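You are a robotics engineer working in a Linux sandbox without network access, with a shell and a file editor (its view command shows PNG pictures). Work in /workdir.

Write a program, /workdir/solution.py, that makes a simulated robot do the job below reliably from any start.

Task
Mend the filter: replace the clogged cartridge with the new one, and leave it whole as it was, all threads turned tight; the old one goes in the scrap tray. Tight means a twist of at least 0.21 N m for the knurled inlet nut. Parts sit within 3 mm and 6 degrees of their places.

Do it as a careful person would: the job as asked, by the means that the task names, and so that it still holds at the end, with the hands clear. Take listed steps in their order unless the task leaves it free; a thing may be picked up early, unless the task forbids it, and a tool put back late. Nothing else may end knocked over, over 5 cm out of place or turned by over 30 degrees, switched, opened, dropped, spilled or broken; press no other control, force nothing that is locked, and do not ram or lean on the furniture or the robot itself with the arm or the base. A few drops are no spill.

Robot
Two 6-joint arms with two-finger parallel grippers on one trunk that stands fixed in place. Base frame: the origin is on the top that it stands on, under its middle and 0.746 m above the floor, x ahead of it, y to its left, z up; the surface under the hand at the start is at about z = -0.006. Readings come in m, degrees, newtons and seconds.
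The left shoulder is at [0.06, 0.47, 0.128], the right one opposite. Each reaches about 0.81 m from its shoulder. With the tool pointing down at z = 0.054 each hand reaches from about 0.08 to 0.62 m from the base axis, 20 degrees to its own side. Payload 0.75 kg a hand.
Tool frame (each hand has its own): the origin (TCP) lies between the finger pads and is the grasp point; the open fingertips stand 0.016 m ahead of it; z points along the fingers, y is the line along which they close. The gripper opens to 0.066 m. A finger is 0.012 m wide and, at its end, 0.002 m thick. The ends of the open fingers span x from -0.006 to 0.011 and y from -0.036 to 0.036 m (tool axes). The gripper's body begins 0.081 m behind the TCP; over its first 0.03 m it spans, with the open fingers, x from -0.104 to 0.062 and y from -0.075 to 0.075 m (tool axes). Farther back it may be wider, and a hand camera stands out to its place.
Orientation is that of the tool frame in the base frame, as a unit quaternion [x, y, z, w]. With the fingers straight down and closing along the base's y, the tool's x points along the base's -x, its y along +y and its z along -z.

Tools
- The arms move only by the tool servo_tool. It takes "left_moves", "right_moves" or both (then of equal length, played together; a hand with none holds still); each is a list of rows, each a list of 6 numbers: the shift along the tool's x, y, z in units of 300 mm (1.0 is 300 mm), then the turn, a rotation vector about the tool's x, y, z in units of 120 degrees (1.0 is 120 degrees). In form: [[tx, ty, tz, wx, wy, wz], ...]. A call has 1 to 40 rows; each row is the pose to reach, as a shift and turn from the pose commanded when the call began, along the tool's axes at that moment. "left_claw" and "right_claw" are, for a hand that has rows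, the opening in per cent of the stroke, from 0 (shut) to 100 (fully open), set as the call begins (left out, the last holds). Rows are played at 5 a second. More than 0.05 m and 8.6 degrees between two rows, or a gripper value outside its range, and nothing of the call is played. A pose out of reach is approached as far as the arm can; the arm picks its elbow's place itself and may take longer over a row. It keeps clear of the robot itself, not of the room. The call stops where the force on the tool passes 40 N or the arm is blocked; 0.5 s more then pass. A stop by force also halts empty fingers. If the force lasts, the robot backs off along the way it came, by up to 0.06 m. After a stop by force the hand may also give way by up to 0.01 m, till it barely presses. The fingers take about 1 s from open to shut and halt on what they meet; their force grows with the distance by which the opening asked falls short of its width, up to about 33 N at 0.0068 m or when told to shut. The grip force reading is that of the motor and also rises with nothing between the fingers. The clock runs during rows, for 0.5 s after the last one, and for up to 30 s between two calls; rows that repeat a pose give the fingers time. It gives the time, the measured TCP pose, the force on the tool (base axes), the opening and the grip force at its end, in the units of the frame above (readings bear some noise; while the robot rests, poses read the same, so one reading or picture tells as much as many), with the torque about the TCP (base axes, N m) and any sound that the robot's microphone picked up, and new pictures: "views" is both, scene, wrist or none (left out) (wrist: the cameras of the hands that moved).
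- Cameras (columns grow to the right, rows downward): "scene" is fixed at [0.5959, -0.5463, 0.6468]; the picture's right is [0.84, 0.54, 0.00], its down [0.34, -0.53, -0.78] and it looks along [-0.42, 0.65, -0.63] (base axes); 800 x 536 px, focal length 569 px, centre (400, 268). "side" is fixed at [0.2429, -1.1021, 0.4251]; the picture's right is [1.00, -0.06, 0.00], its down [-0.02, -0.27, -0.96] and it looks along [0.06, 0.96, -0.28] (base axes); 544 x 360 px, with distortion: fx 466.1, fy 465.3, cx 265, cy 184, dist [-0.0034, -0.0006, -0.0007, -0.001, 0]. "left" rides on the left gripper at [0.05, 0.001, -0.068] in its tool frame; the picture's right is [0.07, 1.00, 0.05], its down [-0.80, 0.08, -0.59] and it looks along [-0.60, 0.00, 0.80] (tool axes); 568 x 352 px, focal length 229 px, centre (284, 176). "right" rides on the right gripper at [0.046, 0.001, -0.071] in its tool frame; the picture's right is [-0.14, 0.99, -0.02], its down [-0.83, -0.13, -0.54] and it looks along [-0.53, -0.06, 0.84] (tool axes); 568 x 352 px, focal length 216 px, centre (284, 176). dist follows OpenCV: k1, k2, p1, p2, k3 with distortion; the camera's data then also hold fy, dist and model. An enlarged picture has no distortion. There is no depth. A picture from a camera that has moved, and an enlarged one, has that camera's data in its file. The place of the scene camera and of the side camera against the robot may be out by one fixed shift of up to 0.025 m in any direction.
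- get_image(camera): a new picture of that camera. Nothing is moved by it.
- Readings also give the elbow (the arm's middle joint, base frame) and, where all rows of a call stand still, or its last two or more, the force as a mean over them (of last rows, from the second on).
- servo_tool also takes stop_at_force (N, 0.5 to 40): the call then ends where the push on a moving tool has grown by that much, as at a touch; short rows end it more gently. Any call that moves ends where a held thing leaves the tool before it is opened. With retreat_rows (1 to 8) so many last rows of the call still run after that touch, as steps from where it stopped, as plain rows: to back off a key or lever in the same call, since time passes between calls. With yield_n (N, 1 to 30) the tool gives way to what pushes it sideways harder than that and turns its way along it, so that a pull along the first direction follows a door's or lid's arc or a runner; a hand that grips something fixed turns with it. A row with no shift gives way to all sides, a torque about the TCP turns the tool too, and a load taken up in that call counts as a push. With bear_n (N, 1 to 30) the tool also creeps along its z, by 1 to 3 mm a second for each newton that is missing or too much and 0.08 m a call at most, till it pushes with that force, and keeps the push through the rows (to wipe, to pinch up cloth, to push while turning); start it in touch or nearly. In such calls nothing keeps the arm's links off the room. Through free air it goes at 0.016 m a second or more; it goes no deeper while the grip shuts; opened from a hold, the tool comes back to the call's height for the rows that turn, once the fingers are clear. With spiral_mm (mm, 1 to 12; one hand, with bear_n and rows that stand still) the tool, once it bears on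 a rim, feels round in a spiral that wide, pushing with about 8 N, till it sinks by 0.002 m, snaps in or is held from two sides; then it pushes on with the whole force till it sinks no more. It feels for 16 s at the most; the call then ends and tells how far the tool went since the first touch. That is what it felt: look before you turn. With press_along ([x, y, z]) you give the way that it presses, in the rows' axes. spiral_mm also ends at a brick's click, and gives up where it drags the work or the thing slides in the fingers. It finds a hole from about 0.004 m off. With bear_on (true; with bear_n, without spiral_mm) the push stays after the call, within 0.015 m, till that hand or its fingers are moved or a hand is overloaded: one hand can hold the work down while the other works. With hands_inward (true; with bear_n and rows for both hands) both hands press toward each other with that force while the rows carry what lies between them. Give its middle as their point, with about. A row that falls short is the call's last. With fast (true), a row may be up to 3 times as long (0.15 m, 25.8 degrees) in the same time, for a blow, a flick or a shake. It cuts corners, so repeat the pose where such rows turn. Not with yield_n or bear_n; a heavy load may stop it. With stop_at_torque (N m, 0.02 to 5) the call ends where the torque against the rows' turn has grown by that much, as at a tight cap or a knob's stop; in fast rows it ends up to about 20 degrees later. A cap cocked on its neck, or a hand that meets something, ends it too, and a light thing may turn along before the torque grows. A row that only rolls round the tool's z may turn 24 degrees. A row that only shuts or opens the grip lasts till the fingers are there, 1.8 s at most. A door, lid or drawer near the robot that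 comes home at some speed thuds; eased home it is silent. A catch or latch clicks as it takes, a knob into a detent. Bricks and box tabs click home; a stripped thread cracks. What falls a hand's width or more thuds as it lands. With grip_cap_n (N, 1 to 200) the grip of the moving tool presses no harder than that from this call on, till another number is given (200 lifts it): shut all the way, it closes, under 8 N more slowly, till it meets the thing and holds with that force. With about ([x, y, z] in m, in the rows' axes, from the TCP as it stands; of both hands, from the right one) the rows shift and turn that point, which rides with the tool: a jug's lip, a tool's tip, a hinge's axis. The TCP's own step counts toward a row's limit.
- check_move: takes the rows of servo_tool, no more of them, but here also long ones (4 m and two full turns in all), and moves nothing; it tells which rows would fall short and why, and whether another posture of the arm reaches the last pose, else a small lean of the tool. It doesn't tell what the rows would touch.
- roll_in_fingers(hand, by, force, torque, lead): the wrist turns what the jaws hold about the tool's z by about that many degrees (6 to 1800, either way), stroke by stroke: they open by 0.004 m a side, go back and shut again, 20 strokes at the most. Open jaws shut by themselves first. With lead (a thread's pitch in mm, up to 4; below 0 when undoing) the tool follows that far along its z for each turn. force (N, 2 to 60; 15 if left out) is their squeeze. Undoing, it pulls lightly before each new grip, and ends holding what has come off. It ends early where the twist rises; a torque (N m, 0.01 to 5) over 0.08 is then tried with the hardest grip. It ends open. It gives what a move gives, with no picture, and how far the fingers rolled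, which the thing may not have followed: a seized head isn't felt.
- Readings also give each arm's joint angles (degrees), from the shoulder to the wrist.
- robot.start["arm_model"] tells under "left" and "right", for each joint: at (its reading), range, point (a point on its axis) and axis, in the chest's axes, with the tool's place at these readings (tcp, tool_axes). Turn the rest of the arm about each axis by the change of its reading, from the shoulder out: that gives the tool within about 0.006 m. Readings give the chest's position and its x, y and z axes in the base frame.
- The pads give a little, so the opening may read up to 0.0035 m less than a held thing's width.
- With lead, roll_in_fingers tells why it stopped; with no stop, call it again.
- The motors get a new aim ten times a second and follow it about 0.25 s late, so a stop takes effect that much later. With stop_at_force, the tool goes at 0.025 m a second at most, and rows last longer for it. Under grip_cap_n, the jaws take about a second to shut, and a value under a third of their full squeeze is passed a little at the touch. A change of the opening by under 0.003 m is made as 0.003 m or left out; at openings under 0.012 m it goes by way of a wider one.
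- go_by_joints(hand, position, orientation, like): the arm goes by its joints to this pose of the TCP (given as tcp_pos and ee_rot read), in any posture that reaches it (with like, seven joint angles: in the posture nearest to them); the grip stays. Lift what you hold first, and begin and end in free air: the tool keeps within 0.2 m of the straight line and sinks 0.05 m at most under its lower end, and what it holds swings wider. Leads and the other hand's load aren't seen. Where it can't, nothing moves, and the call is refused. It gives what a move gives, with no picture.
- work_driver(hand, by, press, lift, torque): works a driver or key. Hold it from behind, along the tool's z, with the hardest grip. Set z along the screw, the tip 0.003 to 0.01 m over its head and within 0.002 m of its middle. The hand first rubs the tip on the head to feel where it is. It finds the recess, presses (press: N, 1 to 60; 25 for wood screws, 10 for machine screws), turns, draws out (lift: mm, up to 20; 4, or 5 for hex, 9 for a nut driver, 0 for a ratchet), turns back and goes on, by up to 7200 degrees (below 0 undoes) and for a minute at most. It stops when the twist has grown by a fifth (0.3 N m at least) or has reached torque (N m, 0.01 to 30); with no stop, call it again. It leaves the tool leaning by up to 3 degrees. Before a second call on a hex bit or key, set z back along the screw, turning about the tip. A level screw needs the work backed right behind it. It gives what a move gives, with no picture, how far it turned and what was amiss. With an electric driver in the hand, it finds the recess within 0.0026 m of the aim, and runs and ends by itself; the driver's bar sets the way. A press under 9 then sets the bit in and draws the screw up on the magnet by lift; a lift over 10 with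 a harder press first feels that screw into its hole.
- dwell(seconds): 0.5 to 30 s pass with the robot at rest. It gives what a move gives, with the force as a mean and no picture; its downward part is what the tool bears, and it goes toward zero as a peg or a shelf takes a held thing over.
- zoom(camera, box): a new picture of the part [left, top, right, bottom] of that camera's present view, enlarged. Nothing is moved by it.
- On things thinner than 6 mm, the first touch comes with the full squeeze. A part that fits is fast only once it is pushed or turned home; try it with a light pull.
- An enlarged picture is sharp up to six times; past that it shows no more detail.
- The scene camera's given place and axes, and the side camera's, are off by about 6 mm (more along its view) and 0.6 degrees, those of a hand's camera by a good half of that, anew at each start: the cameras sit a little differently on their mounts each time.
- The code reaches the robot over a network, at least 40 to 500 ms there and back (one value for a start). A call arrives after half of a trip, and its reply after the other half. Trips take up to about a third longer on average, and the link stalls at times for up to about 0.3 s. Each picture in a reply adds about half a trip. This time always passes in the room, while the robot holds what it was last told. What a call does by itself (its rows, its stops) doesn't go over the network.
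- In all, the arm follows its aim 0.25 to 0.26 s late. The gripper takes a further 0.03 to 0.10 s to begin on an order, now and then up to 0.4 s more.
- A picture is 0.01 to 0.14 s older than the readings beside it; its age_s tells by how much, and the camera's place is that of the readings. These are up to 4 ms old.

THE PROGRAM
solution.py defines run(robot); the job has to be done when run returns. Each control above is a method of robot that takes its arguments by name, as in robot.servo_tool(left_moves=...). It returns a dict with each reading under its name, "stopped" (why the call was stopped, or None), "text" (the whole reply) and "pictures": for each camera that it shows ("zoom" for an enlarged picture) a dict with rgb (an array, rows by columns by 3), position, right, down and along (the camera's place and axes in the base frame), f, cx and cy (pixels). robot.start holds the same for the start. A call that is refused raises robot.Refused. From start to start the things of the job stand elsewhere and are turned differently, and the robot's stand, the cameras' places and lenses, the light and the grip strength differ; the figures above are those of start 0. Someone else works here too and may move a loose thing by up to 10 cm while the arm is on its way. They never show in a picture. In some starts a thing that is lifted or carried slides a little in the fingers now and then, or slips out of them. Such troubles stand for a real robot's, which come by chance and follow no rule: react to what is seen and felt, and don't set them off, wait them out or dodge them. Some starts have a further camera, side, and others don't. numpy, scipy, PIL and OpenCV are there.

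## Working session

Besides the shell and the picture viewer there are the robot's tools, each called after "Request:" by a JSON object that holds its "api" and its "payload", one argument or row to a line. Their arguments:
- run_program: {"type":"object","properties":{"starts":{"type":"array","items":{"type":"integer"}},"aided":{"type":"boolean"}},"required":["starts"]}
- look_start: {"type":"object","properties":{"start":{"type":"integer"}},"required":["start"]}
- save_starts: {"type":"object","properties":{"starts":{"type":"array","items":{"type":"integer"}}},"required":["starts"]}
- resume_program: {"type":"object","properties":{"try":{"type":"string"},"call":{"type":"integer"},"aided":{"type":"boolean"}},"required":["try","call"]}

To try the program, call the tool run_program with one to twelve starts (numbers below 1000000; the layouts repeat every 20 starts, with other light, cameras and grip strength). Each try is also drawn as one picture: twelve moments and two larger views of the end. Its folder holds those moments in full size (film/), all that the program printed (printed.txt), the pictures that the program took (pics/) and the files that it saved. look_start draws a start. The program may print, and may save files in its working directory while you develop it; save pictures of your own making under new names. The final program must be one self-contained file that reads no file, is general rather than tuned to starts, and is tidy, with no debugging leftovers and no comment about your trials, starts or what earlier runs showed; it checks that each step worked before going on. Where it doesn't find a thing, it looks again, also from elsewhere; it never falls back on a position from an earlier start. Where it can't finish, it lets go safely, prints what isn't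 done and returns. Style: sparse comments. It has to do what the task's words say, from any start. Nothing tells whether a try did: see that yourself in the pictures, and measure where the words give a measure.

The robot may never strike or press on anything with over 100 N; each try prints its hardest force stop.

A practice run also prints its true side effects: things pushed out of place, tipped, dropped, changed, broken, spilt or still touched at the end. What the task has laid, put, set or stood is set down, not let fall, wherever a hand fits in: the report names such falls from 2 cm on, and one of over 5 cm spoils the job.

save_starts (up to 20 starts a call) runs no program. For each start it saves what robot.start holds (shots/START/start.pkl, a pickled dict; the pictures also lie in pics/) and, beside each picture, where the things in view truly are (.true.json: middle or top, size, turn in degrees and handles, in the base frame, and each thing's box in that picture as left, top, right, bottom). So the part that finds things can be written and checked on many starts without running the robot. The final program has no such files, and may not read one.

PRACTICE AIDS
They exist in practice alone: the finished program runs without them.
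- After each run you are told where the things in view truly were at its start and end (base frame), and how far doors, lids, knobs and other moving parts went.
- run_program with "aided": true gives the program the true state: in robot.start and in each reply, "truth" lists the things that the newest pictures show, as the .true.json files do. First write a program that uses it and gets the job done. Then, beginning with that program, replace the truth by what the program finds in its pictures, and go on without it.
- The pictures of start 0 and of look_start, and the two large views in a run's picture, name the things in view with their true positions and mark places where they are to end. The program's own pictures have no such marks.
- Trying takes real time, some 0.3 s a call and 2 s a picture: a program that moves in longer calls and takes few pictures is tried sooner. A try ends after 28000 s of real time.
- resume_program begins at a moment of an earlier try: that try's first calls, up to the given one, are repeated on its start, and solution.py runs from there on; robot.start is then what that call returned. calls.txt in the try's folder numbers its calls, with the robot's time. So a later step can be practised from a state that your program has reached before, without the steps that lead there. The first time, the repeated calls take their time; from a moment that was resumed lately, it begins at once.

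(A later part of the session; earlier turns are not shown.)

```bash
cd /workdir && sed -n 1,520p src/c_job.py
```

```text
def hand_points(opening):
    """Points on the hand in tool axes: rail, housing, camera, fingers; the fingertips come last."""
    points = []
    for x0, x1, y, levels in ((-0.035, 0.035, 0.075, (0.078,)), (-0.13, -0.04, 0.03, (0.085, 0.15)),
                              (0.04, 0.07, 0.016, (0.056, 0.09))):
        points += [(x, side, -z) for x in np.linspace(x0, x1, int((x1 - x0) / 0.017) + 2)
                   for side in np.linspace(-y, y, int(y / 0.009) + 2) for z in levels]
    for t in np.linspace(1, 0, 7):
        points += [(x * (0.008 + 0.014 * t), y * (opening / 2 + 0.003 + 0.04 * t), TIP - 0.085 * t)
                   for x in (-1, 1) for y in (-1, 1)]
    return np.array(points)


def clearance(tcps, axes, points, posts):
    """Distance from the hand at each pose to each upright post (x, y, radius, top)."""
    room = (tcps[:, None] + points @ axes.transpose(0, 2, 1))[:, :, None]
    beside = np.hypot(room[..., 0] - posts[:, 0], room[..., 1] - posts[:, 1]) - posts[:, 2]
    return np.maximum(beside, room[..., 2] - posts[:, 3]).min(1)


def crossing(origins, targets):
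    """The point nearest to a bundle of sight lines, with stray lines weighted down."""
    rays = unit(targets - origins)
    off = np.eye(3) - rays[:, :, None] * rays[:, None]
    point = np.median(targets, 0)
    for _ in range(8):
        weights = 1 / (0.3 + (norm(np.einsum("nij,nj->ni", off, point - origins), axis=1) / MM) ** 2)
        point = np.linalg.solve(np.einsum("n,nij->ij", weights, off),
                                np.einsum("n,nij,nj->i", weights, off, origins))
    return point


# ---------------------------------------------------------------- the job

# Heights over the table for a filter of the nominal size.
BLOCK, FIRST_SEAT, SHELL_TOP, STUD_TOP, NUT_TOP = np.array([22, 47.3, 122.3, 133.5, 148.3]) * MM
THREAD, PITCH = 10 * MM, 1.5 * MM
TIGHT, ENOUGH = 0.3, 0.24
GRIP_DEPTH = {"nut": 6.5 * MM, "cartridge": 2.5 * MM, "shell": 20 * MM}
REACH = 0.615
TRAY = np.array([0.096, 0.115])
TRUNK = [(0, 0, 0.05, 0.1), (0, 0, 0.025, 1.0)]
YAWS = rot(np.arange(0, 360, 10)[:, None] * DEG * UP)
# Calibration views: lean away from the shoulder, lean sideways, roll (degrees), distance (m).
SIGHTS = [(0, 0, 0, 0.13), (0, 0, -50, 0.11), (-20, 0, -60, 0.09), (0, 22, -30, 0.06), (22, 0, 0, 0.1),
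          (0, 0, 0, 0.04), (0, -22, 25, 0.06), (-20, 0, 40, 0.05), (0, 0, 75, 0.045)]
TUMBLED = [np.cos(tilt) * UP + np.sin(tilt) * way for tilt in (35 * DEG, 65 * DEG, 90 * DEG, 115 * DEG)
           for way in YAWS[::2, 0]] + [-UP]
STEP = 4 * MM
TABLE = square(0.44, STEP) + [0.2, 0, 0]


def cell(points):
    index = np.rint((points - TABLE[0, 0]) / STEP).astype(int).clip(0, len(TABLE) - 1)
    return index[..., 1], index[..., 0]


class Part:
    def __init__(self, kind, colour=None):
        self.kind, self.colour = kind, colour
        self.top, self.axis = None, UP
        self.grip = None  # top and axis in the tool's frame
        self.lost = False

    def __str__(self):
        return f"{self.colour} {self.kind}" if self.colour else self.kind


class Job:
    def __init__(self, robot):
        self.robot = robot
        self.arms = [Arm(robot, "left"), Arm(robot, "right")]
        self.fixed = [Camera(robot, name) for name in ("scene", "side") if name in robot.start["pictures"]]
        self.scale, self.shapes = 1.0, shapes(1.0)
        self.foot = self.main = self.tray = None  # foot: where the filter's axis meets the table
        self.table = -0.005
        self.nut, self.shell, self.new = Part("nut"), Part("shell"), Part("cartridge", "new")
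        self.stack = [Part("cartridge") for _ in range(3)] + [self.shell, self.nut]
        self.parts = self.stack + [self.new]
        self.bare = np.zeros(TABLE.shape[:2], bool)
        self.inland = np.ones(TABLE.shape[:2])  # how far each cell is from large things, such as the leaflet
        self.bumps = 0
        self.twist = 0.0
        self.todo = ["open the filter", "put the clogged cartridge in the scrap tray",
                     "fit the new cartridge", "close the filter", "tighten the nut"]

    def level(self, height):
        return self.foot + height * self.scale * UP

    def seat(self, part):
        """Where a part's top belongs on the filter."""
        if part.kind != "cartridge":
            return self.level(NUT_TOP if part is self.nut else SHELL_TOP)
        below = self.stack.index(part) if part in self.stack else len(self.stack)
        return self.level(FIRST_SEAT) + (below + 1) * self.shapes["cartridge"].height * UP

    def opening(self, part):
        return min(2 * self.shapes[part.kind].radius + 0.017, STROKE)

    # ---- getting about

    def posts(self, without=None):
        posts = list(TRUNK)
        if self.foot is not None:
            for radius, height in ((0.068, BLOCK), (0.03, FIRST_SEAT), (0.009, STUD_TOP)):
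                posts.append((*self.foot[:2], radius, self.level(height)[2]))
        if self.tray is not None:
            posts.append((*self.tray[:2], 0.07, self.table + 0.021))
        for part in self.parts:
            if part.top is not None and not part.lost and part is not without:
                posts.append((*part.top[:2], self.shapes[part.kind].radius, part.top[2]))
        return np.array(posts)

    def awkwardness(self, arm, tcps, axes, opening, without=None):
        points = hand_points(opening)
        room = clearance(tcps, axes, points, self.posts(without))
        body = tcps[:, None] + points[:-8] @ axes.transpose(0, 2, 1) - self.table * UP
        roof = (self.inland[cell(body)] + 0.7 * np.maximum(body[..., 2], 0.06)).min(1)
        return (arm.strain(tcps, axes) + excess(-room, -0.022, 0.01).sum(1) + excess(-room, 0, 2 * MM).sum(1)
                + excess(-body[..., 2].min(1), -0.012, 3 * MM) + np.minimum(excess(-roof, -0.03, 0.02), 3)
                + 0.1 * arm.joints(tcps, axes)[:, 5] ** 2)

    def effort(self, arm, point):
        """The distance to a point, or more than the reach if the trunk is in the way."""
        way = (point - arm.shoulder) * FLAT
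        share = np.clip(-(arm.shoulder @ way) / (way @ way), 0, 1)
        return norm(way) + (share < 1 and gap(arm.shoulder + share * way, 0) < 0.07)

    def arm_for(self, point, first):
        """The first arm if it reaches the point, else the nearer one."""
        return first if self.effort(first, point) < REACH else min(self.arms, key=lambda arm: self.effort(arm, point))

    def travel(self, arm, tcp, axes, opening=None, height=0.0):
        """Swing to a pose by the joints, no higher than it takes to clear everything."""
        ends = np.array([arm.q, arm.joints(tcp, axes)])
        tcps, turns = arm.pose(ends)
        wrists = arm.wrist(tcps, turns)
        spans = norm(wrists, axis=1)
        points, posts = hand_points(max(arm.width, opening or 0)), self.posts(arm.held)
        if arm.held:
            shape, (top, axis) = self.shapes[arm.held.kind], arm.held.grip
            rims = [circle(top - depth * axis, shape.radius, axis)[::2] for depth in (0, shape.height)]
            points = np.vstack([points, top - shape.height * axis, *rims])
        needed = np.minimum(clearance(tcps, turns, points, posts).min(0) - 2 * MM, 0.018)
        detours, routes = [], []
        for z in np.arange(max(tcps[:, 2].min(), height), max(tcps[:, 2].max(), 0.26) + 0.02, 0.02):
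            sines = (wrists[:, 2] + np.maximum(z - tcps[:, 2], 0)) / spans
            raised = np.arcsin(np.minimum(sines, 0.9)) - np.arcsin(wrists[:, 2] / spans)
            raised = np.maximum(np.minimum(raised, 122 * DEG - ends[:, 4]), 0)
            detours.append(ends + raised[:, None] * [0, -1, 0, 0, 1, 0])
        drawn_in = ends * [1, 0, 0, 0, 0, 1] + arm.joints(arm.shoulder + [0.22, 0, 0.14], DOWN)
        for detour in detours + [[detours[-1][0], *drawn_in, detours[-1][1]]]:
            corners = [ends[0], *detour, ends[1]]
            path = np.vstack([np.linspace(a, b, int(np.ceil(np.max(abs(b - a) / DEG / [4, 3, 5, 7, 6, 7]))) + 1)[1:]
                              for a, b in zip(corners, corners[1:])] + [ends[1:]])
            routes.append((max((needed - clearance(*arm.pose(path), points, posts)).max(), 0) // (3 * MM), path))
            if routes[-1][0] == 0:
                break
        arm.parked = False
        if arm.follow(cheapest(routes), claw=opening):
            reason = f"the {arm.side} arm was held up: {arm.reply['stopped'] or 'out of reach'}"
            self.bumps += 1
            arm.line(arm.tcp - 0.05 * arm.axes[:, 2], step=5 * MM)
            raise (Retry if self.bumps < 5 else Failure)(reason)

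    def park(self, arm):
        if not arm.parked:
            self.travel(arm, arm.shoulder * FLAT + [0.2, 0, 0.13], DOWN, STROKE, height=0.17)
            arm.parked = True

    def other(self, arm):
        return self.arms[arm is self.arms[0]]

    def point_at(self, arm, target, lean, sideways, roll, distance):
        """A pose that faces the target, leaning further out where the reach demands it."""
        out = unit((target - arm.shoulder) * FLAT)
        for extra in range(0, 75, 3):
            tilt = ((lean + extra) * np.cross(out, UP) + sideways * out) * DEG
            axes = rot(tilt) @ rot((np.arctan2(out[1], out[0]) - roll * DEG) * UP) @ DOWN
            tcp = target + axes @ [0.6 * max(distance - 0.06, 0), 0, -distance]
            if arm.strain(tcp, axes) < 1:
                return tcp, axes, extra
        return None

    def vantage(self, arm, target, lean, sideways, rolls, distance):
        """A pose that faces the target and is clear of everything, further back if need be."""
        rated = []
        for roll, back in product(rolls, (0, 0.03, 0.06)):
            pose = self.point_at(arm, target, lean, sideways, roll, distance + back)
            if pose and clearance(pose[0][None], pose[1][None], hand_points(STROKE), self.posts()).min() > 0.02:
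                rated.append((self.awkwardness(arm, pose[0][None], pose[1][None], STROKE)[0] + 40 * back, pose[:2]))
        return cheapest(rated)

    # ---- finding things

    def views(self):
        """Looks at the table by the fixed cameras, then by the hands."""
        for camera in self.fixed:
            for arm in self.arms:
                self.park(arm)
            yield camera.look()
        for arm in sorted(self.arms, key=lambda arm: arm is not self.main):
            yield from self.sweep(arm)

    def sweep(self, arm):
        """Looks all round by a hand's camera from over the middle of its side."""
        target = np.array([0.24, 0.25 * arm.shoulder[1], 0.19])
        for roll in range(-150, 151, 50):
            self.park(self.other(arm))
            self.travel(arm, *self.point_at(arm, target, 0, 0, roll, 0.06)[:2], STROKE, height=0.22)
            yield arm.camera.look()

    def chart(self, view):
        """Add the bare table that a picture shows to the map."""
        self.bare |= view.plain(TABLE + self.table * UP, STEP)
        known = [gap(TABLE, place) < 0.09 for place in (self.foot, self.tray) if place is not None]
        self.inland = inset(inset(~np.any([self.bare, *known], 0)) * STEP < 0.08) * STEP - 0.08

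    def candidates(self, view, shape, axes=(UP,), above=0.0):
        """Likely poses of a part in a picture of the table, each looked at enlarged."""
        tiles = TABLE[::10, ::10].reshape(-1, 3) + (self.table + above) * UP
        pixels, size = view.pixel(tiles), view.log.shape[1::-1]
        near = np.min([gap(tiles, arm.shoulder) for arm in self.arms], 0) < REACH + 0.05
        tiles = tiles[near & (self.inland[cell(tiles)] > -0.05) & ((pixels > -20) & (pixels - 20 < size)).all(1)]
        found = [Fit(*peak, axis) for axis in axes for peak in view.scan(shape, tiles + shape.hang(axis) * UP, axis, 6)]
        found.sort(key=lambda fit: -fit.score)
        for _ in range(6):
            if not found or found[0].score < 0.28:
                return
            middle = shape.middle(found[0].top, found[0].axis)
            alike = [gap(shape.middle(fit.top, fit.axis), middle) < 0.025 for fit in found]
            close = view.camera.zoom(middle, shape.height / 2 + 0.04)
            fit = best_of(close.locate(shape, top, 0.02, axis, across(axis))
                          for _, top, axis in list(compress(found, alike))[:5])
            ray = fit.top - close.pos
            stretch = (self.table + above + shape.hang(fit.axis) - close.pos[2]) / ray[2]
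            if abs(stretch - 1) < 0.15 and self.inland[cell(middle)] > -0.025:
                yield close, fit, close.pos + stretch * ray
            found = list(compress(found, np.logical_not(alike)))

    def is_part(self, part, view, fit):
        shape = self.shapes[part.kind]
        if fit.score < 0.4 or (fit.axis[2] < 0.97 and view.weaker_half(shape, fit) < 0.22):
            return False
        return part.kind != "cartridge" or view.cartridge_colour(shape, fit.top, fit.axis) == part.colour

    def likely_places(self, part):
        shape = self.shapes[part.kind]
        for view in self.views():
            changes = view.since(view.camera.first) if view.camera.first else view
            for source, axes in ((view, (UP,)), (changes, TUMBLED)):
                yield from sorted((Fit(fit.score, top, fit.axis) for close, fit, top in self.candidates(source, shape, axes)
                                   if self.is_part(part, close, fit) and not self.taken(part, close, fit)),
                                  key=lambda fit: -fit.score)

    def taken(self, part, view, fit):
        """Whether what was seen is another part whose place is known."""
        ray = unit(self.shapes[part.kind].middle(fit.top, fit.axis) - view.pos)
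        return any(norm(np.cross(self.shapes[other.kind].middle(other.top, other.axis) - view.pos, ray)) < 0.018
                   for other in self.parts if other is not part and other.top is not None)

    def search(self, part):
        """Find a part anywhere on the table."""
        for _ in range(2):
            if any(self.confirm(part, top, axis) for _, top, axis in self.likely_places(part)):
                return
            for view in self.views():
                self.chart(view)
        raise Failure(f"the {part} is nowhere to be seen")

    def confirm(self, part, top, axis):
        """Make sure of a find with a hand's camera from two sides, where a drawing would not pass."""
        shape, arm = self.shapes[part.kind], self.arm_for(top, self.main)
        middle = shape.middle(top, axis)
        for rolls, distance, doubt in (((0, -40, 40), 0.21, 0.06), ((-80, 80, -130, 130), 0.14, 0.04)):
            pose = self.vantage(arm, middle, 0, 0, rolls, distance + shape.height / 2)
            if not pose:
                return False
            self.park(self.other(arm))
            self.travel(arm, *pose, STROKE, height=0.2 * (doubt > 0.05))
            view = arm.camera.zoom(middle, shape.height / 2 + doubt + 0.015)
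            fit = self.right_way(arm, part, view, view.locate(shape, top, doubt, axis, across(axis)))
            _, top, axis = fit
            above = top[2] - shape.hang(axis) - self.table
            if not self.is_part(part, view, fit) or self.taken(part, view, fit) or not -0.03 < above < 0.06:
                return False
            top = top - (not arm.calibrated) * above * UP
            middle = shape.middle(top, axis)
        part.top, part.axis, part.lost = top, axis, False
        return True

    def right_way(self, arm, part, view, fit):
        """Settle which end of a loose part is its top; of a cartridge's like ends, the handier one."""
        shape = self.shapes[part.kind]
        over = Fit(fit.score, fit.top - shape.height * fit.axis, -fit.axis)
        if part.kind == "cartridge":
            return fit if fit.axis @ (2 * UP + unit((arm.shoulder - fit.top) * FLAT)) > 0 else over
        return best_of([fit, view.fit(shape, over.top, over.axis, across(over.axis))])

    def tray_in(self, view):
        """The middle of the tray, if all of it shows in this picture."""
        grid = TABLE + (self.table + 0.012) * UP
        red = view.sample(cv2.GaussianBlur(view.redness(), (0, 0), 1), grid)
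        red = (red > np.median(view.redness()) + 0.5) & (gap(grid, self.foot) > 0.075)
        outlines, _ = cv2.findContours(np.uint8(red), cv2.RETR_EXTERNAL, cv2.CHAIN_APPROX_SIMPLE)
        for outline in sorted(outlines, key=cv2.contourArea, reverse=True)[:3]:
            middle, sides, _ = cv2.minAreaRect(outline)
            ratio = (np.sort(sides) + 1) * STEP / TRAY
            if ratio.min() > 0.88 and ratio.max() < 1.4 and cv2.contourArea(outline) > 0.65 * np.prod(sides):
                return TABLE[0, 0] + np.r_[middle, 0] * STEP + (self.table + 3.5 * MM) * UP
        return None

    def search_tray(self, taken=()):
        for view in chain(taken, self.views()):
            tray = self.tray_in(view)
            if tray is not None:
                self.tray = tray
                return
        raise Failure("the scrap tray is nowhere to be seen")

    # ---- calibration

    def solve(self, arm, sightings, mark, touch=None):
        """Fit the arm's errors, a mark's place and the parts' size to sightings of the mark."""
        def misfit(x):
            arm.errors = x[:12]
            rows = [x / np.r_[DOUBT, [0.05] * 3 if arm is self.main else [0.01, 0.01, 2 * MM], 0.03]]
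            for view, seen in sightings:
                arm.place_view(view)
                miss = (mark + x[12:15] - view.pos) @ view.axes - seen * (1 + x[15])
                off = np.r_[across(seen) @ miss / (0.25 * MM), miss @ seen / (seen @ seen) / 0.01]
                rows.append(off / (1 + off @ off / 9) ** 0.25)
            if touch:
                tcp, axes = arm.pose(touch[0] + x[:6])
                rows.append([(tcp[2] + TIP * axes[2, 2] - mark[2] - x[14] - touch[1]) / (0.4 * MM)])
            return np.concatenate(rows)

        x = least_squares(misfit, np.r_[arm.errors, np.zeros(4)], x_scale=0.01, max_nfev=40).x
        misfit(x)
        arm.note(arm.reply)
        return mark + x[12:15], 1 + x[15]

    def calibrate(self, arm, kind, mark, axis=UP):
        """Learn an arm's errors by looking at a part from all round."""
        shape, sightings = self.shapes[kind], []
        base = (self.point_at(arm, mark, 0, 0, 0, 0.06) or [0])[-1]
        proud = (shape.hang(-axis) if axis[2] < 0.9 else 0) * UP
        for lean, sideways, roll, distance in SIGHTS:
            pose = self.vantage(arm, mark + proud, lean + base, sideways, [roll], distance)
            if not pose:
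                continue
            self.travel(arm, *pose, STROKE, height=0 if sightings else 0.24)
            doubt = 0.06 if len(sightings) < 2 else 0.02
            view = arm.camera.zoom(mark - 0.02 * axis, doubt + 0.025)
            fit = view.locate(shape, mark, doubt, axis, across(axis))
            if fit.score > 0.35:
                sightings.append((view, (fit.top - view.pos) @ view.axes))
                mark, _ = self.solve(arm, sightings, mark)
            elif not sightings and distance < 0.1:
                break
        if len(sightings) < (5 if arm is self.main else 4):
            arm.errors = np.zeros(12)
            arm.note(arm.reply)
            raise Retry(f"the {arm.side} camera did not make out the {kind}")
        arm.calibrated = True
        return mark, [view for view, _ in sightings]

    def calibrate_on(self, arm, part):
        try:
            part.top, _ = self.calibrate(arm, part.kind, part.top, part.axis)
        except Retry:
            part.lost = True
            raise

    def measure_filter(self, arm, mark):
        """The filter's size and place in the arm's own terms, by sight and one touch."""
        mark, views = self.calibrate(arm, "filter", mark)
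        top = mark - self.shapes["nut"].height * UP
        sightings = [(v, (v.fit(self.shapes["shell"], top).top - v.pos) @ v.axes) for v in views]
        top, size = self.solve(arm, sightings, top)
        nut = shapes(self.scale * size)["nut"]
        fits = [best_of(v.refine(nut, top + (nut.height + slack) * UP, UP, (), STAGES[1:])
                        for slack in (0, 1.5 * MM, 3 * MM)) for v in views]
        offset = crossing(np.array([v.pos for v in views]), np.array([fit.top for fit in fits])) - top
        axes = self.point_at(arm, top + offset, 0, 0, 0, TIP)[1]
        contact = top + offset + TIP * UP
        arm.line(contact + 0.022 * UP, axes, claw=0.014)
        arm.settle(contact + 7 * MM * UP, axes, MM)
        if arm.feel(contact - 13 * MM * UP, axes, share=0.5) and abs(arm.tcp[2] - contact[2]) < 8 * MM:
            top, size = self.solve(arm, sightings, top, (arm.read, offset[2] - 0.5 * MM))
        arm.line(arm.tcp + 0.02 * UP)
        self.scale *= size
        self.shapes = shapes(self.scale)
        self.foot = top + offset * FLAT - SHELL_TOP * self.scale * UP
        self.table = self.foot[2]
        for part in self.stack:
            part.top = self.seat(part)
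        self.nut.top = top + offset

    def find_filter(self):
        shape = self.shapes["filter"]
        for view in self.views():
            for _, fit, mark in self.candidates(view, shape, above=NUT_TOP - shape.height):
                if fit.score > 0.38 and angle(fit.axis, UP) < 12 * DEG:
                    self.main = min(self.arms, key=lambda arm: gap(mark, arm.shoulder))
                    try:
                        self.park(self.other(self.main))
                        return self.measure_filter(self.main, mark)
                    except Retry as trouble:
                        print(trouble)
                        break
        raise Failure("the filter is nowhere to be seen")

    def survey(self):
        """Map the table, line the fixed cameras up on the filter, and find the tray and the new cartridge."""
        views = list(self.sweep(self.main))
        self.park(self.main)
        for camera in self.fixed:
            close = camera.zoom(self.level(0.09), 0.11)
            fit = close.locate(self.shapes["filter"], self.nut.top, 0.06)
            if fit.score > 0.35:
                sideways = across(fit.top - close.pos)
                camera.shift = sideways @ (self.nut.top - fit.top) @ sideways
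            camera.first = camera.look()
        self.search_tray(views + [camera.first for camera in self.fixed])
        for view in views:
            self.chart(view)
        self.search(self.new)

    def free_spot(self, part, arms):
        """Where a part's top can stand on bare table, in reach of these arms."""
        distance = gap(TABLE, self.foot)
        cost = excess(-inset(self.bare) * STEP, -0.06, 0.012) + excess(-distance, -0.14, 0.01) + (distance / 0.2) ** 2
        cost += excess(-gap(TABLE, 0), -0.16, 0.015) + excess(-gap(TABLE, self.tray), -0.13, 0.012)
        cost += excess(-TABLE[..., 0], -0.08, 5 * MM) + excess(-self.inland, -0.13, 0.05)
        for arm in arms:
            span = gap(TABLE, arm.shoulder)
            cost += excess(span, 0.53, 0.03) + excess(span, REACH - 0.03, 5 * MM) + excess(-span, -0.3, 0.02) + 3 * span
        for other in self.parts:
            if other is not part and other not in self.stack:
                cost += excess(-gap(TABLE, other.top), -0.12 if self.shell in (part, other) else -0.1, 0.012)
        return TABLE.reshape(-1, 3)[cost.argmin()] + (self.table + self.shapes[part.kind].height) * UP

    # ---- handling

    def raised(self, part, top):
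        """Where a part's top is once lifted clear of what it stands on."""
        if gap(top, self.foot) < 0.035:
            return top * FLAT + (self.level(STUD_TOP)[2] + self.shapes[part.kind].height + 0.014) * UP
        return top + 0.02 * UP

    def plan_grip(self, arm, part, goal):
        """The tool's pose for gripping a part such that it can also be brought to the goal."""
        shape, opening, plans = self.shapes[part.kind], self.opening(part), []
        standing = abs(part.axis[2]) > 0.8
        if standing:
            upward = part.axis * np.sign(part.axis[2])
            tcp = part.top - GRIP_DEPTH[part.kind] * upward + (part.axis[2] < 0) * shape.height * upward
            level = rot(turn_onto(UP, upward)) @ YAWS @ DOWN
        else:
            widest = shape.solids[shape.solids[:, 0].argmax()]
            tcp = part.top - widest[1:].mean() * part.axis + 6 * MM * UP
            heading = np.arctan2(part.axis[1], part.axis[0])
            level = rot(np.outer([heading, heading + np.pi], UP)) @ DOWN
        if part.axis[2] < 0.8:
            leans = [-40, -30, -20, 0, 20, 30, 40]
        else:
            leans = [0] if part is self.nut and gap(tcp, arm.shoulder) < 0.57 else [0, -8, 8, -16, 16, -25, 25]
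        for lean in np.array(leans) * DEG:
            axes = level @ rot([0, lean, 0])
            lifted = tcp + np.maximum(self.raised(part, part.top) - part.top, 0.04) * UP
            cost = self.awkwardness(arm, np.tile(tcp, (len(axes), 1)), axes, opening, part) + arm.strain(lifted, axes)
            if part.axis[2] > 0.8:
                there = YAWS @ DOWN @ rot([0, lean, 0])
                low, high = (top - GRIP_DEPTH[part.kind] * UP for top in (goal, self.raised(part, goal)))
                cost += (self.awkwardness(arm, np.tile(low, (len(there), 1)), there, opening, part)
                         + arm.strain(high, there)).min() + 6 * abs(lean)
            else:
                cost += 10 * axes[:, :, 2] @ part.axis
            plans.append((cost.min(), axes[cost.argmin()]))
        return tcp, cheapest(plans)

    def sight(self, arm, part):
        """Measure a part that the hand is over; tells whether it is there."""
        shape = self.shapes[part.kind]
        view = arm.camera.zoom(part.top - shape.height / 2 * part.axis, shape.radius + 0.03)
        fit = view.locate(shape, part.top, 0.02, part.axis, across(part.axis))
        if part.kind == "cartridge" and not part.colour:
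            part.colour = view.cartridge_colour(shape, fit.top, fit.axis)
        if part not in self.stack:
            fit = self.right_way(arm, part, view, fit)
        if not self.is_part(part, view, fit):
            return False
        if angle(fit.axis, UP) < 8 * DEG:
            fit = view.fit(shape, fit.top)
        ray = fit.top - view.pos
        higher = fit.top[2] - part.top[2]
        part.top, part.axis = fit.top - (abs(higher) < 4 * MM) * 0.5 * higher * ray / ray[2], fit.axis
        part.lost = False
        return True

    def check_grip(self, arm):
        """See how the held part sits in the fingers, where it may have slid or swung."""
        part = arm.held
        shape, hinge = self.shapes[part.kind], arm.axes[:, 1]
        top, axis = arm.tcp + arm.axes @ part.grip[0], arm.axes @ part.grip[1]
        view = arm.camera.zoom(top - 0.01 * axis, shape.radius + 0.018)
        slides = square(0.016, 2 * MM).reshape(-1, 3)[:, [0, 2, 1]] @ arm.axes.T
        guesses = []
        for swing in rot(np.arange(-60, 61, 10)[:, None] * DEG * hinge):
            tops = arm.tcp + swing @ (top - arm.tcp) + slides
            points, tangents = shape.outline(view.pos - tops.mean(0), swing @ axis, 40)
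            scores = view.match(tops[:, None] + points, tangents, MM)
            guesses.append(Fit(scores.max(), tops[scores.argmax()], swing @ axis))
        swung = best_of(view.fit(shape, *start, [hinge]) for start in ((top, axis), best_of(guesses)[1:]))
        fit = best_of(view.fit(shape, start, axis) for start in (top, swung.top))
        if swung.score > fit.score + 0.04 and angle(swung.axis, axis) > 2.5 * DEG:
            fit = swung
```

```bash
cd /workdir && sed -n 520,1200p src/c_job.py
```

```text
            fit = swung
        if fit.score > 0.3:
            part.grip = (fit.top - arm.tcp) @ arm.axes, fit.axis @ arm.axes
        return arm.tcp + arm.axes @ part.grip[0]

    def close_on(self, arm, part):
        arm.claw(0)
        if abs(arm.width + 1.5 * MM - 2 * self.shapes[part.kind].radius) > 6 * MM:
            arm.claw(self.opening(part))
            arm.line(arm.tcp + 0.04 * UP)
            raise Retry(f"the fingers missed the {part}")

    def pick(self, arm, part, tcp, axes):
        arm.settle(tcp + (GRIP_DEPTH[part.kind] + TIP + 2 * MM) * UP, axes, 0.8 * MM)
        if arm.feel(tcp, axes):
            if arm.tcp[2] - tcp[2] > 0.012:
                arm.line(arm.tcp + 0.03 * UP)
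                raise Retry(f"the fingers found no room beside the {part}")
            tcp = tcp * FLAT + (arm.tcp[2] + 2.5 * MM) * UP
        if norm(arm.tcp - tcp) > 2 * MM:
            arm.line(tcp, axes)
        if part is self.nut and part in self.stack:
            self.unscrew(arm)
        else:
            self.close_on(arm, part)
        top = (part.top - arm.tcp) @ arm.axes
        arm.held, part.grip = part, (top * [1, 0, 1], unit(part.axis @ arm.axes * [1, 0, 1]))
        if part in self.stack:
            self.stack.remove(part)
        self.lift(arm, self.raised(part, part.top)[2])

    def lift(self, arm, height):
        """Raise the held part's top straight up to a height."""
        top = arm.tcp + arm.axes @ arm.held.grip[0]
        for _ in range(3):
            arm.line(arm.tcp + (height - top[2]) * UP, step=5 * MM, free=False)
            top = self.check_grip(arm)
            if top[2] > height - 8 * MM:
                return
        self.release(arm)
        raise Retry("a part would not come up")

    def release(self, arm):
        part, arm.held = arm.held, None
        part.top, part.axis = arm.tcp + arm.axes @ part.grip[0], arm.axes @ part.grip[1]
        arm.claw(self.opening(part))
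        clear = part.top[2] + self.shapes[part.kind].hang(-part.axis)
        if gap(part.top, self.foot) < 8 * MM:
            self.stack.append(part)
            clear = max(clear, self.level(STUD_TOP)[2] - 0.015)
        arm.line(arm.tcp * FLAT + (clear + 0.04) * UP)

    def plan_hold(self, arm, goal):
        """The tool's axes for holding its part at the goal, as upright as the table allows."""
        part = arm.held
        top, axis = part.grip
        for slant in np.arange(0, 181, 10) * DEG:
            upward = rot(unit(turn_onto(axis, -UP)) * slant) @ axis
            axes = YAWS @ DOWN @ rot(turn_onto(upward, -UP))
            sunk = self.shapes[part.kind].height - self.shapes[part.kind].hang(axes[0] @ axis)
            cost = (self.awkwardness(arm, goal - sunk * UP - axes @ top, axes, self.opening(part), part)
                    + arm.strain(self.raised(part, goal) - axes @ top, axes))
            if cost.min() < 8 or angle(upward, -UP) < 30 * DEG:
                return axes[cost.argmin()]

    def set_down(self, arm, goal, over=0.02):
        """Stand the held part on the table or in the tray, with its top at the goal."""
        part = arm.held
        shape = self.shapes[part.kind]
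        floor = goal - shape.height * UP
        for _ in range(3):
            axes, before = self.plan_hold(arm, goal), part.grip
            tcp = floor + shape.hang(axes @ part.grip[1]) * UP - axes @ part.grip[0]
            self.travel(arm, tcp + over * UP, axes)
            self.check_grip(arm)
            if angle(before[1], part.grip[1]) < 5 * DEG:
                break
        tcp = floor + shape.hang(axes @ part.grip[1]) * UP - axes @ part.grip[0]
        arm.line(arm.tcp - 4 * MM * UP, axes)
        arm.feel(tcp - 12 * MM * UP, axes)
        if arm.tcp[2] < tcp[2] + 10 * MM:
            return self.release(arm)
        self.bare[gap(TABLE, goal) < 0.04] = False
        arm.line(arm.tcp + 0.02 * UP)
        raise Retry(f"something is in the way of the {part}")

    def bin(self, arm):
        """Look at the tray from beside it, then set the held part down in it."""
        out = unit((self.tray - arm.shoulder) * FLAT)
        for side in (1, -1):
            axes = rot((np.arctan2(out[1], out[0]) + side * np.pi / 2) * UP) @ DOWN
            tcp = self.tray - 0.11 * out + 0.015 * axes[:, 0] + 0.19 * UP
            self.travel(arm, tcp, axes)
            tray = self.tray_in(arm.camera.look())
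            if tray is not None:
                self.tray = tray
                break
        else:
            self.set_down(arm, self.free_spot(arm.held, self.arms))
            self.search_tray()
            return
        if self.arm_for(self.tray, arm) is arm:
            self.set_down(arm, self.tray + self.shapes["cartridge"].height * UP, over=0.035)

    def thread_on(self, arm):
        """Lower the held part over the stud onto its seat."""
        part = arm.held
        seat, height = self.seat(part) + (part is self.nut) * THREAD * UP, self.shapes[part.kind].height
        for nudge in np.array([(0, 0), (1.5, 0), (-1.5, 0), (0, 1.5), (0, -1.5)]) * MM:
            for _ in range(3):
                axes, before = self.plan_hold(arm, seat), part.grip
                self.travel(arm, self.raised(part, seat) - axes @ part.grip[0], axes)
                self.check_grip(arm)
                if norm(before[0] - part.grip[0]) < 3 * MM and angle(before[1], part.grip[1]) < 4 * DEG:
                    break
            if self.askew(part):
                raise Retry(f"the {part} sits askew in the fingers")
            axes = rot(turn_onto(axes @ part.grip[1], UP)) @ axes
            offset = axes @ (np.r_[nudge, 0] - part.grip[0])
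            arm.settle(self.level(STUD_TOP) + (height + 2 * MM) * UP + offset, axes)
            goal = seat + offset
            for force in (9, 12, 15):
                start = arm.tcp[2]
                arm.feel(goal - 0.012 * UP, axes, force)
                if arm.tcp[2] < goal[2] + 2 * MM or start - arm.tcp[2] < MM:
                    break
                goal = arm.tcp * FLAT + goal * UP
            part.top = self.check_grip(arm)
            if part.top[2] < seat[2] + 4 * MM and gap(part.top, seat) < 5 * MM:
                return self.screw_on(arm) if part is self.nut else self.release(arm)
            print(f"the {part} caught on its way down")
            self.lift(arm, self.raised(part, seat)[2])
        raise Retry(f"the {part} would not go on")

    def askew(self, part):
        skew = angle(part.grip[1], -UP)
        return skew > 28 * DEG or (part is self.nut and (skew > 5 * DEG or gap(part.grip[0], 0) > 3.5 * MM))

    # ---- the thread

    def stroke_range(self, arm):
        """The half turn of the wrist over the nut that keeps clearest of everything."""
        rolls = np.arange(-150, 151, 15) * DEG
        tcps, axes = arm.pose(np.c_[np.tile(arm.q[:5], (len(rolls), 1)), rolls])
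        cost = self.awkwardness(arm, tcps, axes, self.opening(self.nut), self.nut)
        first = np.convolve(cost, np.ones(13), "valid").argmin()
        return rolls[first], rolls[first + 12]

    def regrip(self, arm, roll):
        nut = self.nut
        if arm.width < self.opening(nut) - 4 * MM:
            arm.claw(self.opening(nut))
        arm.roll(roll - arm.q[5])
        tcp = nut.top - GRIP_DEPTH["nut"] * UP
        for _ in range(4):
            if gap(arm.tcp, tcp) < 1.7 * MM and -2 * MM < arm.tcp[2] - tcp[2] < 3 * MM:
                break
            arm.line(tcp, rot(turn_onto(arm.axes[:, 2], -UP)) @ arm.axes)
        self.close_on(arm, nut)

    def unscrew(self, arm):
        """Undo the nut by half turns until a light pull lifts it."""
        low, high = self.stroke_range(arm)
        free = self.seat(self.nut)[2] + THREAD
        self.twist = 0.0
        for stroke in range(24):
            self.regrip(arm, high)
            if stroke == 0:
                arm.roll(-15 * DEG, step=3 * DEG)
            arm.roll(low - arm.q[5], PITCH / 2, 15 * DEG)
            self.nut.top = self.foot * FLAT + min(self.nut.top[2] + PITCH / 2, free) * UP
            if self.nut.top[2] > free - 3 * MM:
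                start = arm.tcp
                cut = arm.line(start + 7 * MM * UP, step=3 * MM, free=False)
                rise, pull = arm.tcp[2] - start[2], -arm.reading("contact_force")[2]
                if not cut and rise > (1.5 + 0.2 * pull) * MM and arm.width > 0.024:
                    self.nut.top = self.nut.top + arm.tcp - start
                    return
                arm.relax()
        arm.claw(self.opening(self.nut))
        arm.line(arm.tcp + 0.04 * UP)
        raise Retry("the nut does not come off")

    def screw_on(self, arm):
        """Run the nut down by half turns, the last ones slowly, and tighten it."""
        nut, arm.held = self.nut, None
        self.stack.append(nut)
        low, high = self.stroke_range(arm)
        seat = self.seat(nut)
        left, idle = nut.top[2] - seat[2], [0.0]
        for stroke in range(26):
            if stroke:
                self.regrip(arm, low)
            start = arm.q[5]
            turn = max(high - start, 0)
            met = arm.roll(turn, -PITCH * turn / (2 * np.pi), (15 if stroke < 8 else 1.5) * DEG, stop_at_torque=0.15)
            left = max(left - PITCH * (arm.q[5] - start) / (2 * np.pi), 0)
            nut.top, nut.axis = seat + left * UP, UP
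            if not met:
                idle.append(arm.reading("ft_torque")[2])
            elif left < THREAD / 2:
                self.twist = self.tighten(arm, TIGHT, np.median(idle))
                if self.twist > ENOUGH:
                    break
            elif self.tighten(arm, 0.15, np.median(idle)) > 0.15:
                print("the nut binds far above its seat")
                break
        arm.claw(self.opening(nut))
        arm.line(arm.tcp + 0.045 * UP)

    def tighten(self, arm, wanted, idle):
        """Turn on by single degrees to the twist wanted; gives the highest twist beyond the idle one."""
        twists = []
        for _ in range(14):
            arm.roll(DEG)
            twists.append(arm.reading("ft_torque")[2] - idle)
            if twists[-1] > wanted:
                break
        return max(twists)

    # ---- the order of work

    def move(self, part, where):
        """Bring a part "aside", to the "tray" or onto the "filter", and see that it got there."""
        for _ in range(16):
            try:
                if self.step(part, where):
                    return
            except Retry as trouble:
                print(trouble)
        raise Failure(f"the {part} could not be put {where if where == 'aside' else 'on the ' + where}")

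    def step(self, part, where):
        """One carry toward the goal, by way of the table where one arm can't do it; tells if it is done."""
        for arm in self.arms:
            if arm.held:
                self.set_down(arm, self.free_spot(part, [arm]))
        if part.lost:
            self.recover(part)
        last = self.arm_for(self.tray, self.main) if where == "tray" else self.main
        arm = self.main if part in self.stack else self.arm_for(part.top, last)
        self.park(self.other(arm))
        if not arm.calibrated:
            self.calibrate_on(arm, part)
        if arm is not last or where == "aside":
            goal = self.free_spot(part, {arm, last})
        else:
            goal = self.seat(part) if where == "filter" else self.tray + self.shapes[part.kind].height * UP

        for _ in range(3):
            tcp, axes = self.plan_grip(arm, part, goal)
            over = max(tcp[2] + GRIP_DEPTH[part.kind] + 0.042, self.level(STUD_TOP)[2] + 0.026 if part in self.stack else 0)
            self.travel(arm, tcp * FLAT + over * UP, axes, self.opening(part), height=0.17 * arm.parked)
            top, axis = part.top, part.axis
            if not self.sight(arm, part) and part not in self.stack:
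                part.lost = True
                raise Retry(f"the {part} is not where it was")
            if part in self.stack and norm(part.top - top) < 4 * MM:
                part.top, part.axis = top, axis
            if norm(part.top - top) < 8 * MM and angle(part.axis, axis) < 6 * DEG:
                break
        else:
            raise Retry(f"the looks at the {part} do not agree")
        self.pick(arm, part, tcp + part.top - top, axes)

        if arm is not last or where == "aside":
            self.set_down(arm, goal)
        elif where == "tray":
            self.bin(arm)
        elif not self.askew(part):
            self.thread_on(arm)
        if arm.held or arm.parked:
            return False
        part.lost = not self.sight(arm, part) and part not in self.stack
        return not part.lost and self.arrived(part, where)

    def arrived(self, part, where):
        shape = self.shapes[part.kind]
        if where == "filter":
            return (part in self.stack and abs(part.top[2] - self.seat(part)[2]) < 3 * MM
                    and (part is not self.nut or self.twist > ENOUGH))
        if where == "tray":
            return gap(shape.middle(part.top, part.axis), self.tray) < 0.025
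        return part not in self.stack and angle(part.axis, UP) < 15 * DEG

    def recover(self, part):
        """Find a part that slipped or was moved: it may have fallen back onto the filter."""
        arm = next((arm for arm in self.arms if not arm.parked), self.main)
        arm.claw(STROKE)
        self.robot.dwell(seconds=2)
        if gap(arm.tcp, self.foot) < 0.04:
            part.top, part.axis = self.seat(part) + (part is self.nut) * THREAD * UP, UP
            arm.line(arm.tcp * FLAT + max(self.level(STUD_TOP)[2] + 0.026, part.top[2] + 0.04) * UP)
            if self.sight(arm, part) and part.top[2] > self.seat(part)[2] - 6 * MM:
                if gap(part.top, self.foot) < 6 * MM:
                    self.stack.append(part)
                return
        part.lost = True
        self.search(part)

    def mend(self):
        self.find_filter()
        self.survey()
        self.move(self.nut, "aside")
        self.move(self.shell, "aside")
        self.todo.pop(0)
        sound = []
        while self.inspect_top() != "clogged":
            sound.append(self.stack[-1])
            self.move(sound[-1], "aside")
        self.move(self.stack[-1], "tray")
        self.todo.pop(0)
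        self.move(self.new, "filter")
        self.todo.pop(0)
        for part in sound[::-1] + [self.shell]:
            self.move(part, "filter")
        self.todo.pop(0)
        self.move(self.nut, "filter")
        self.todo.pop(0)

    def inspect_top(self):
        """The kind of the uppermost cartridge on the filter."""
        if not self.stack:
            raise Failure("none of the cartridges looks clogged")
        part, arm = self.stack[-1], self.main
        for roll in (0, 60, -60):
            self.travel(arm, *self.point_at(arm, self.level(STUD_TOP), 0, 0, roll, 0.028)[:2], STROKE)
            part.colour = None
            if self.sight(arm, part):
                part.top, part.axis = self.seat(part), UP
                return part.colour
        raise Failure("the cartridges cannot be made out")

    def withdraw(self):
        for arm in self.arms:
            try:
                if arm.held:
                    self.lift(arm, self.raised(arm.held, arm.tcp)[2])
                    self.set_down(arm, self.free_spot(arm.held, [arm]))
                if not arm.parked:
                    arm.claw(STROKE)
                    self.park(arm)
            except (Failure, Retry, self.robot.Refused) as trouble:
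                print(trouble)


def run(robot):
    job = Job(robot)
    try:
        job.mend()
    except (Failure, Retry, robot.Refused) as trouble:
        print(f"Stopped: {trouble}. Not done: {', '.join(job.todo)}.")
    else:
        print(f"The filter is mended; the nut took {job.twist:.2f} N m.")
    job.withdraw()
```

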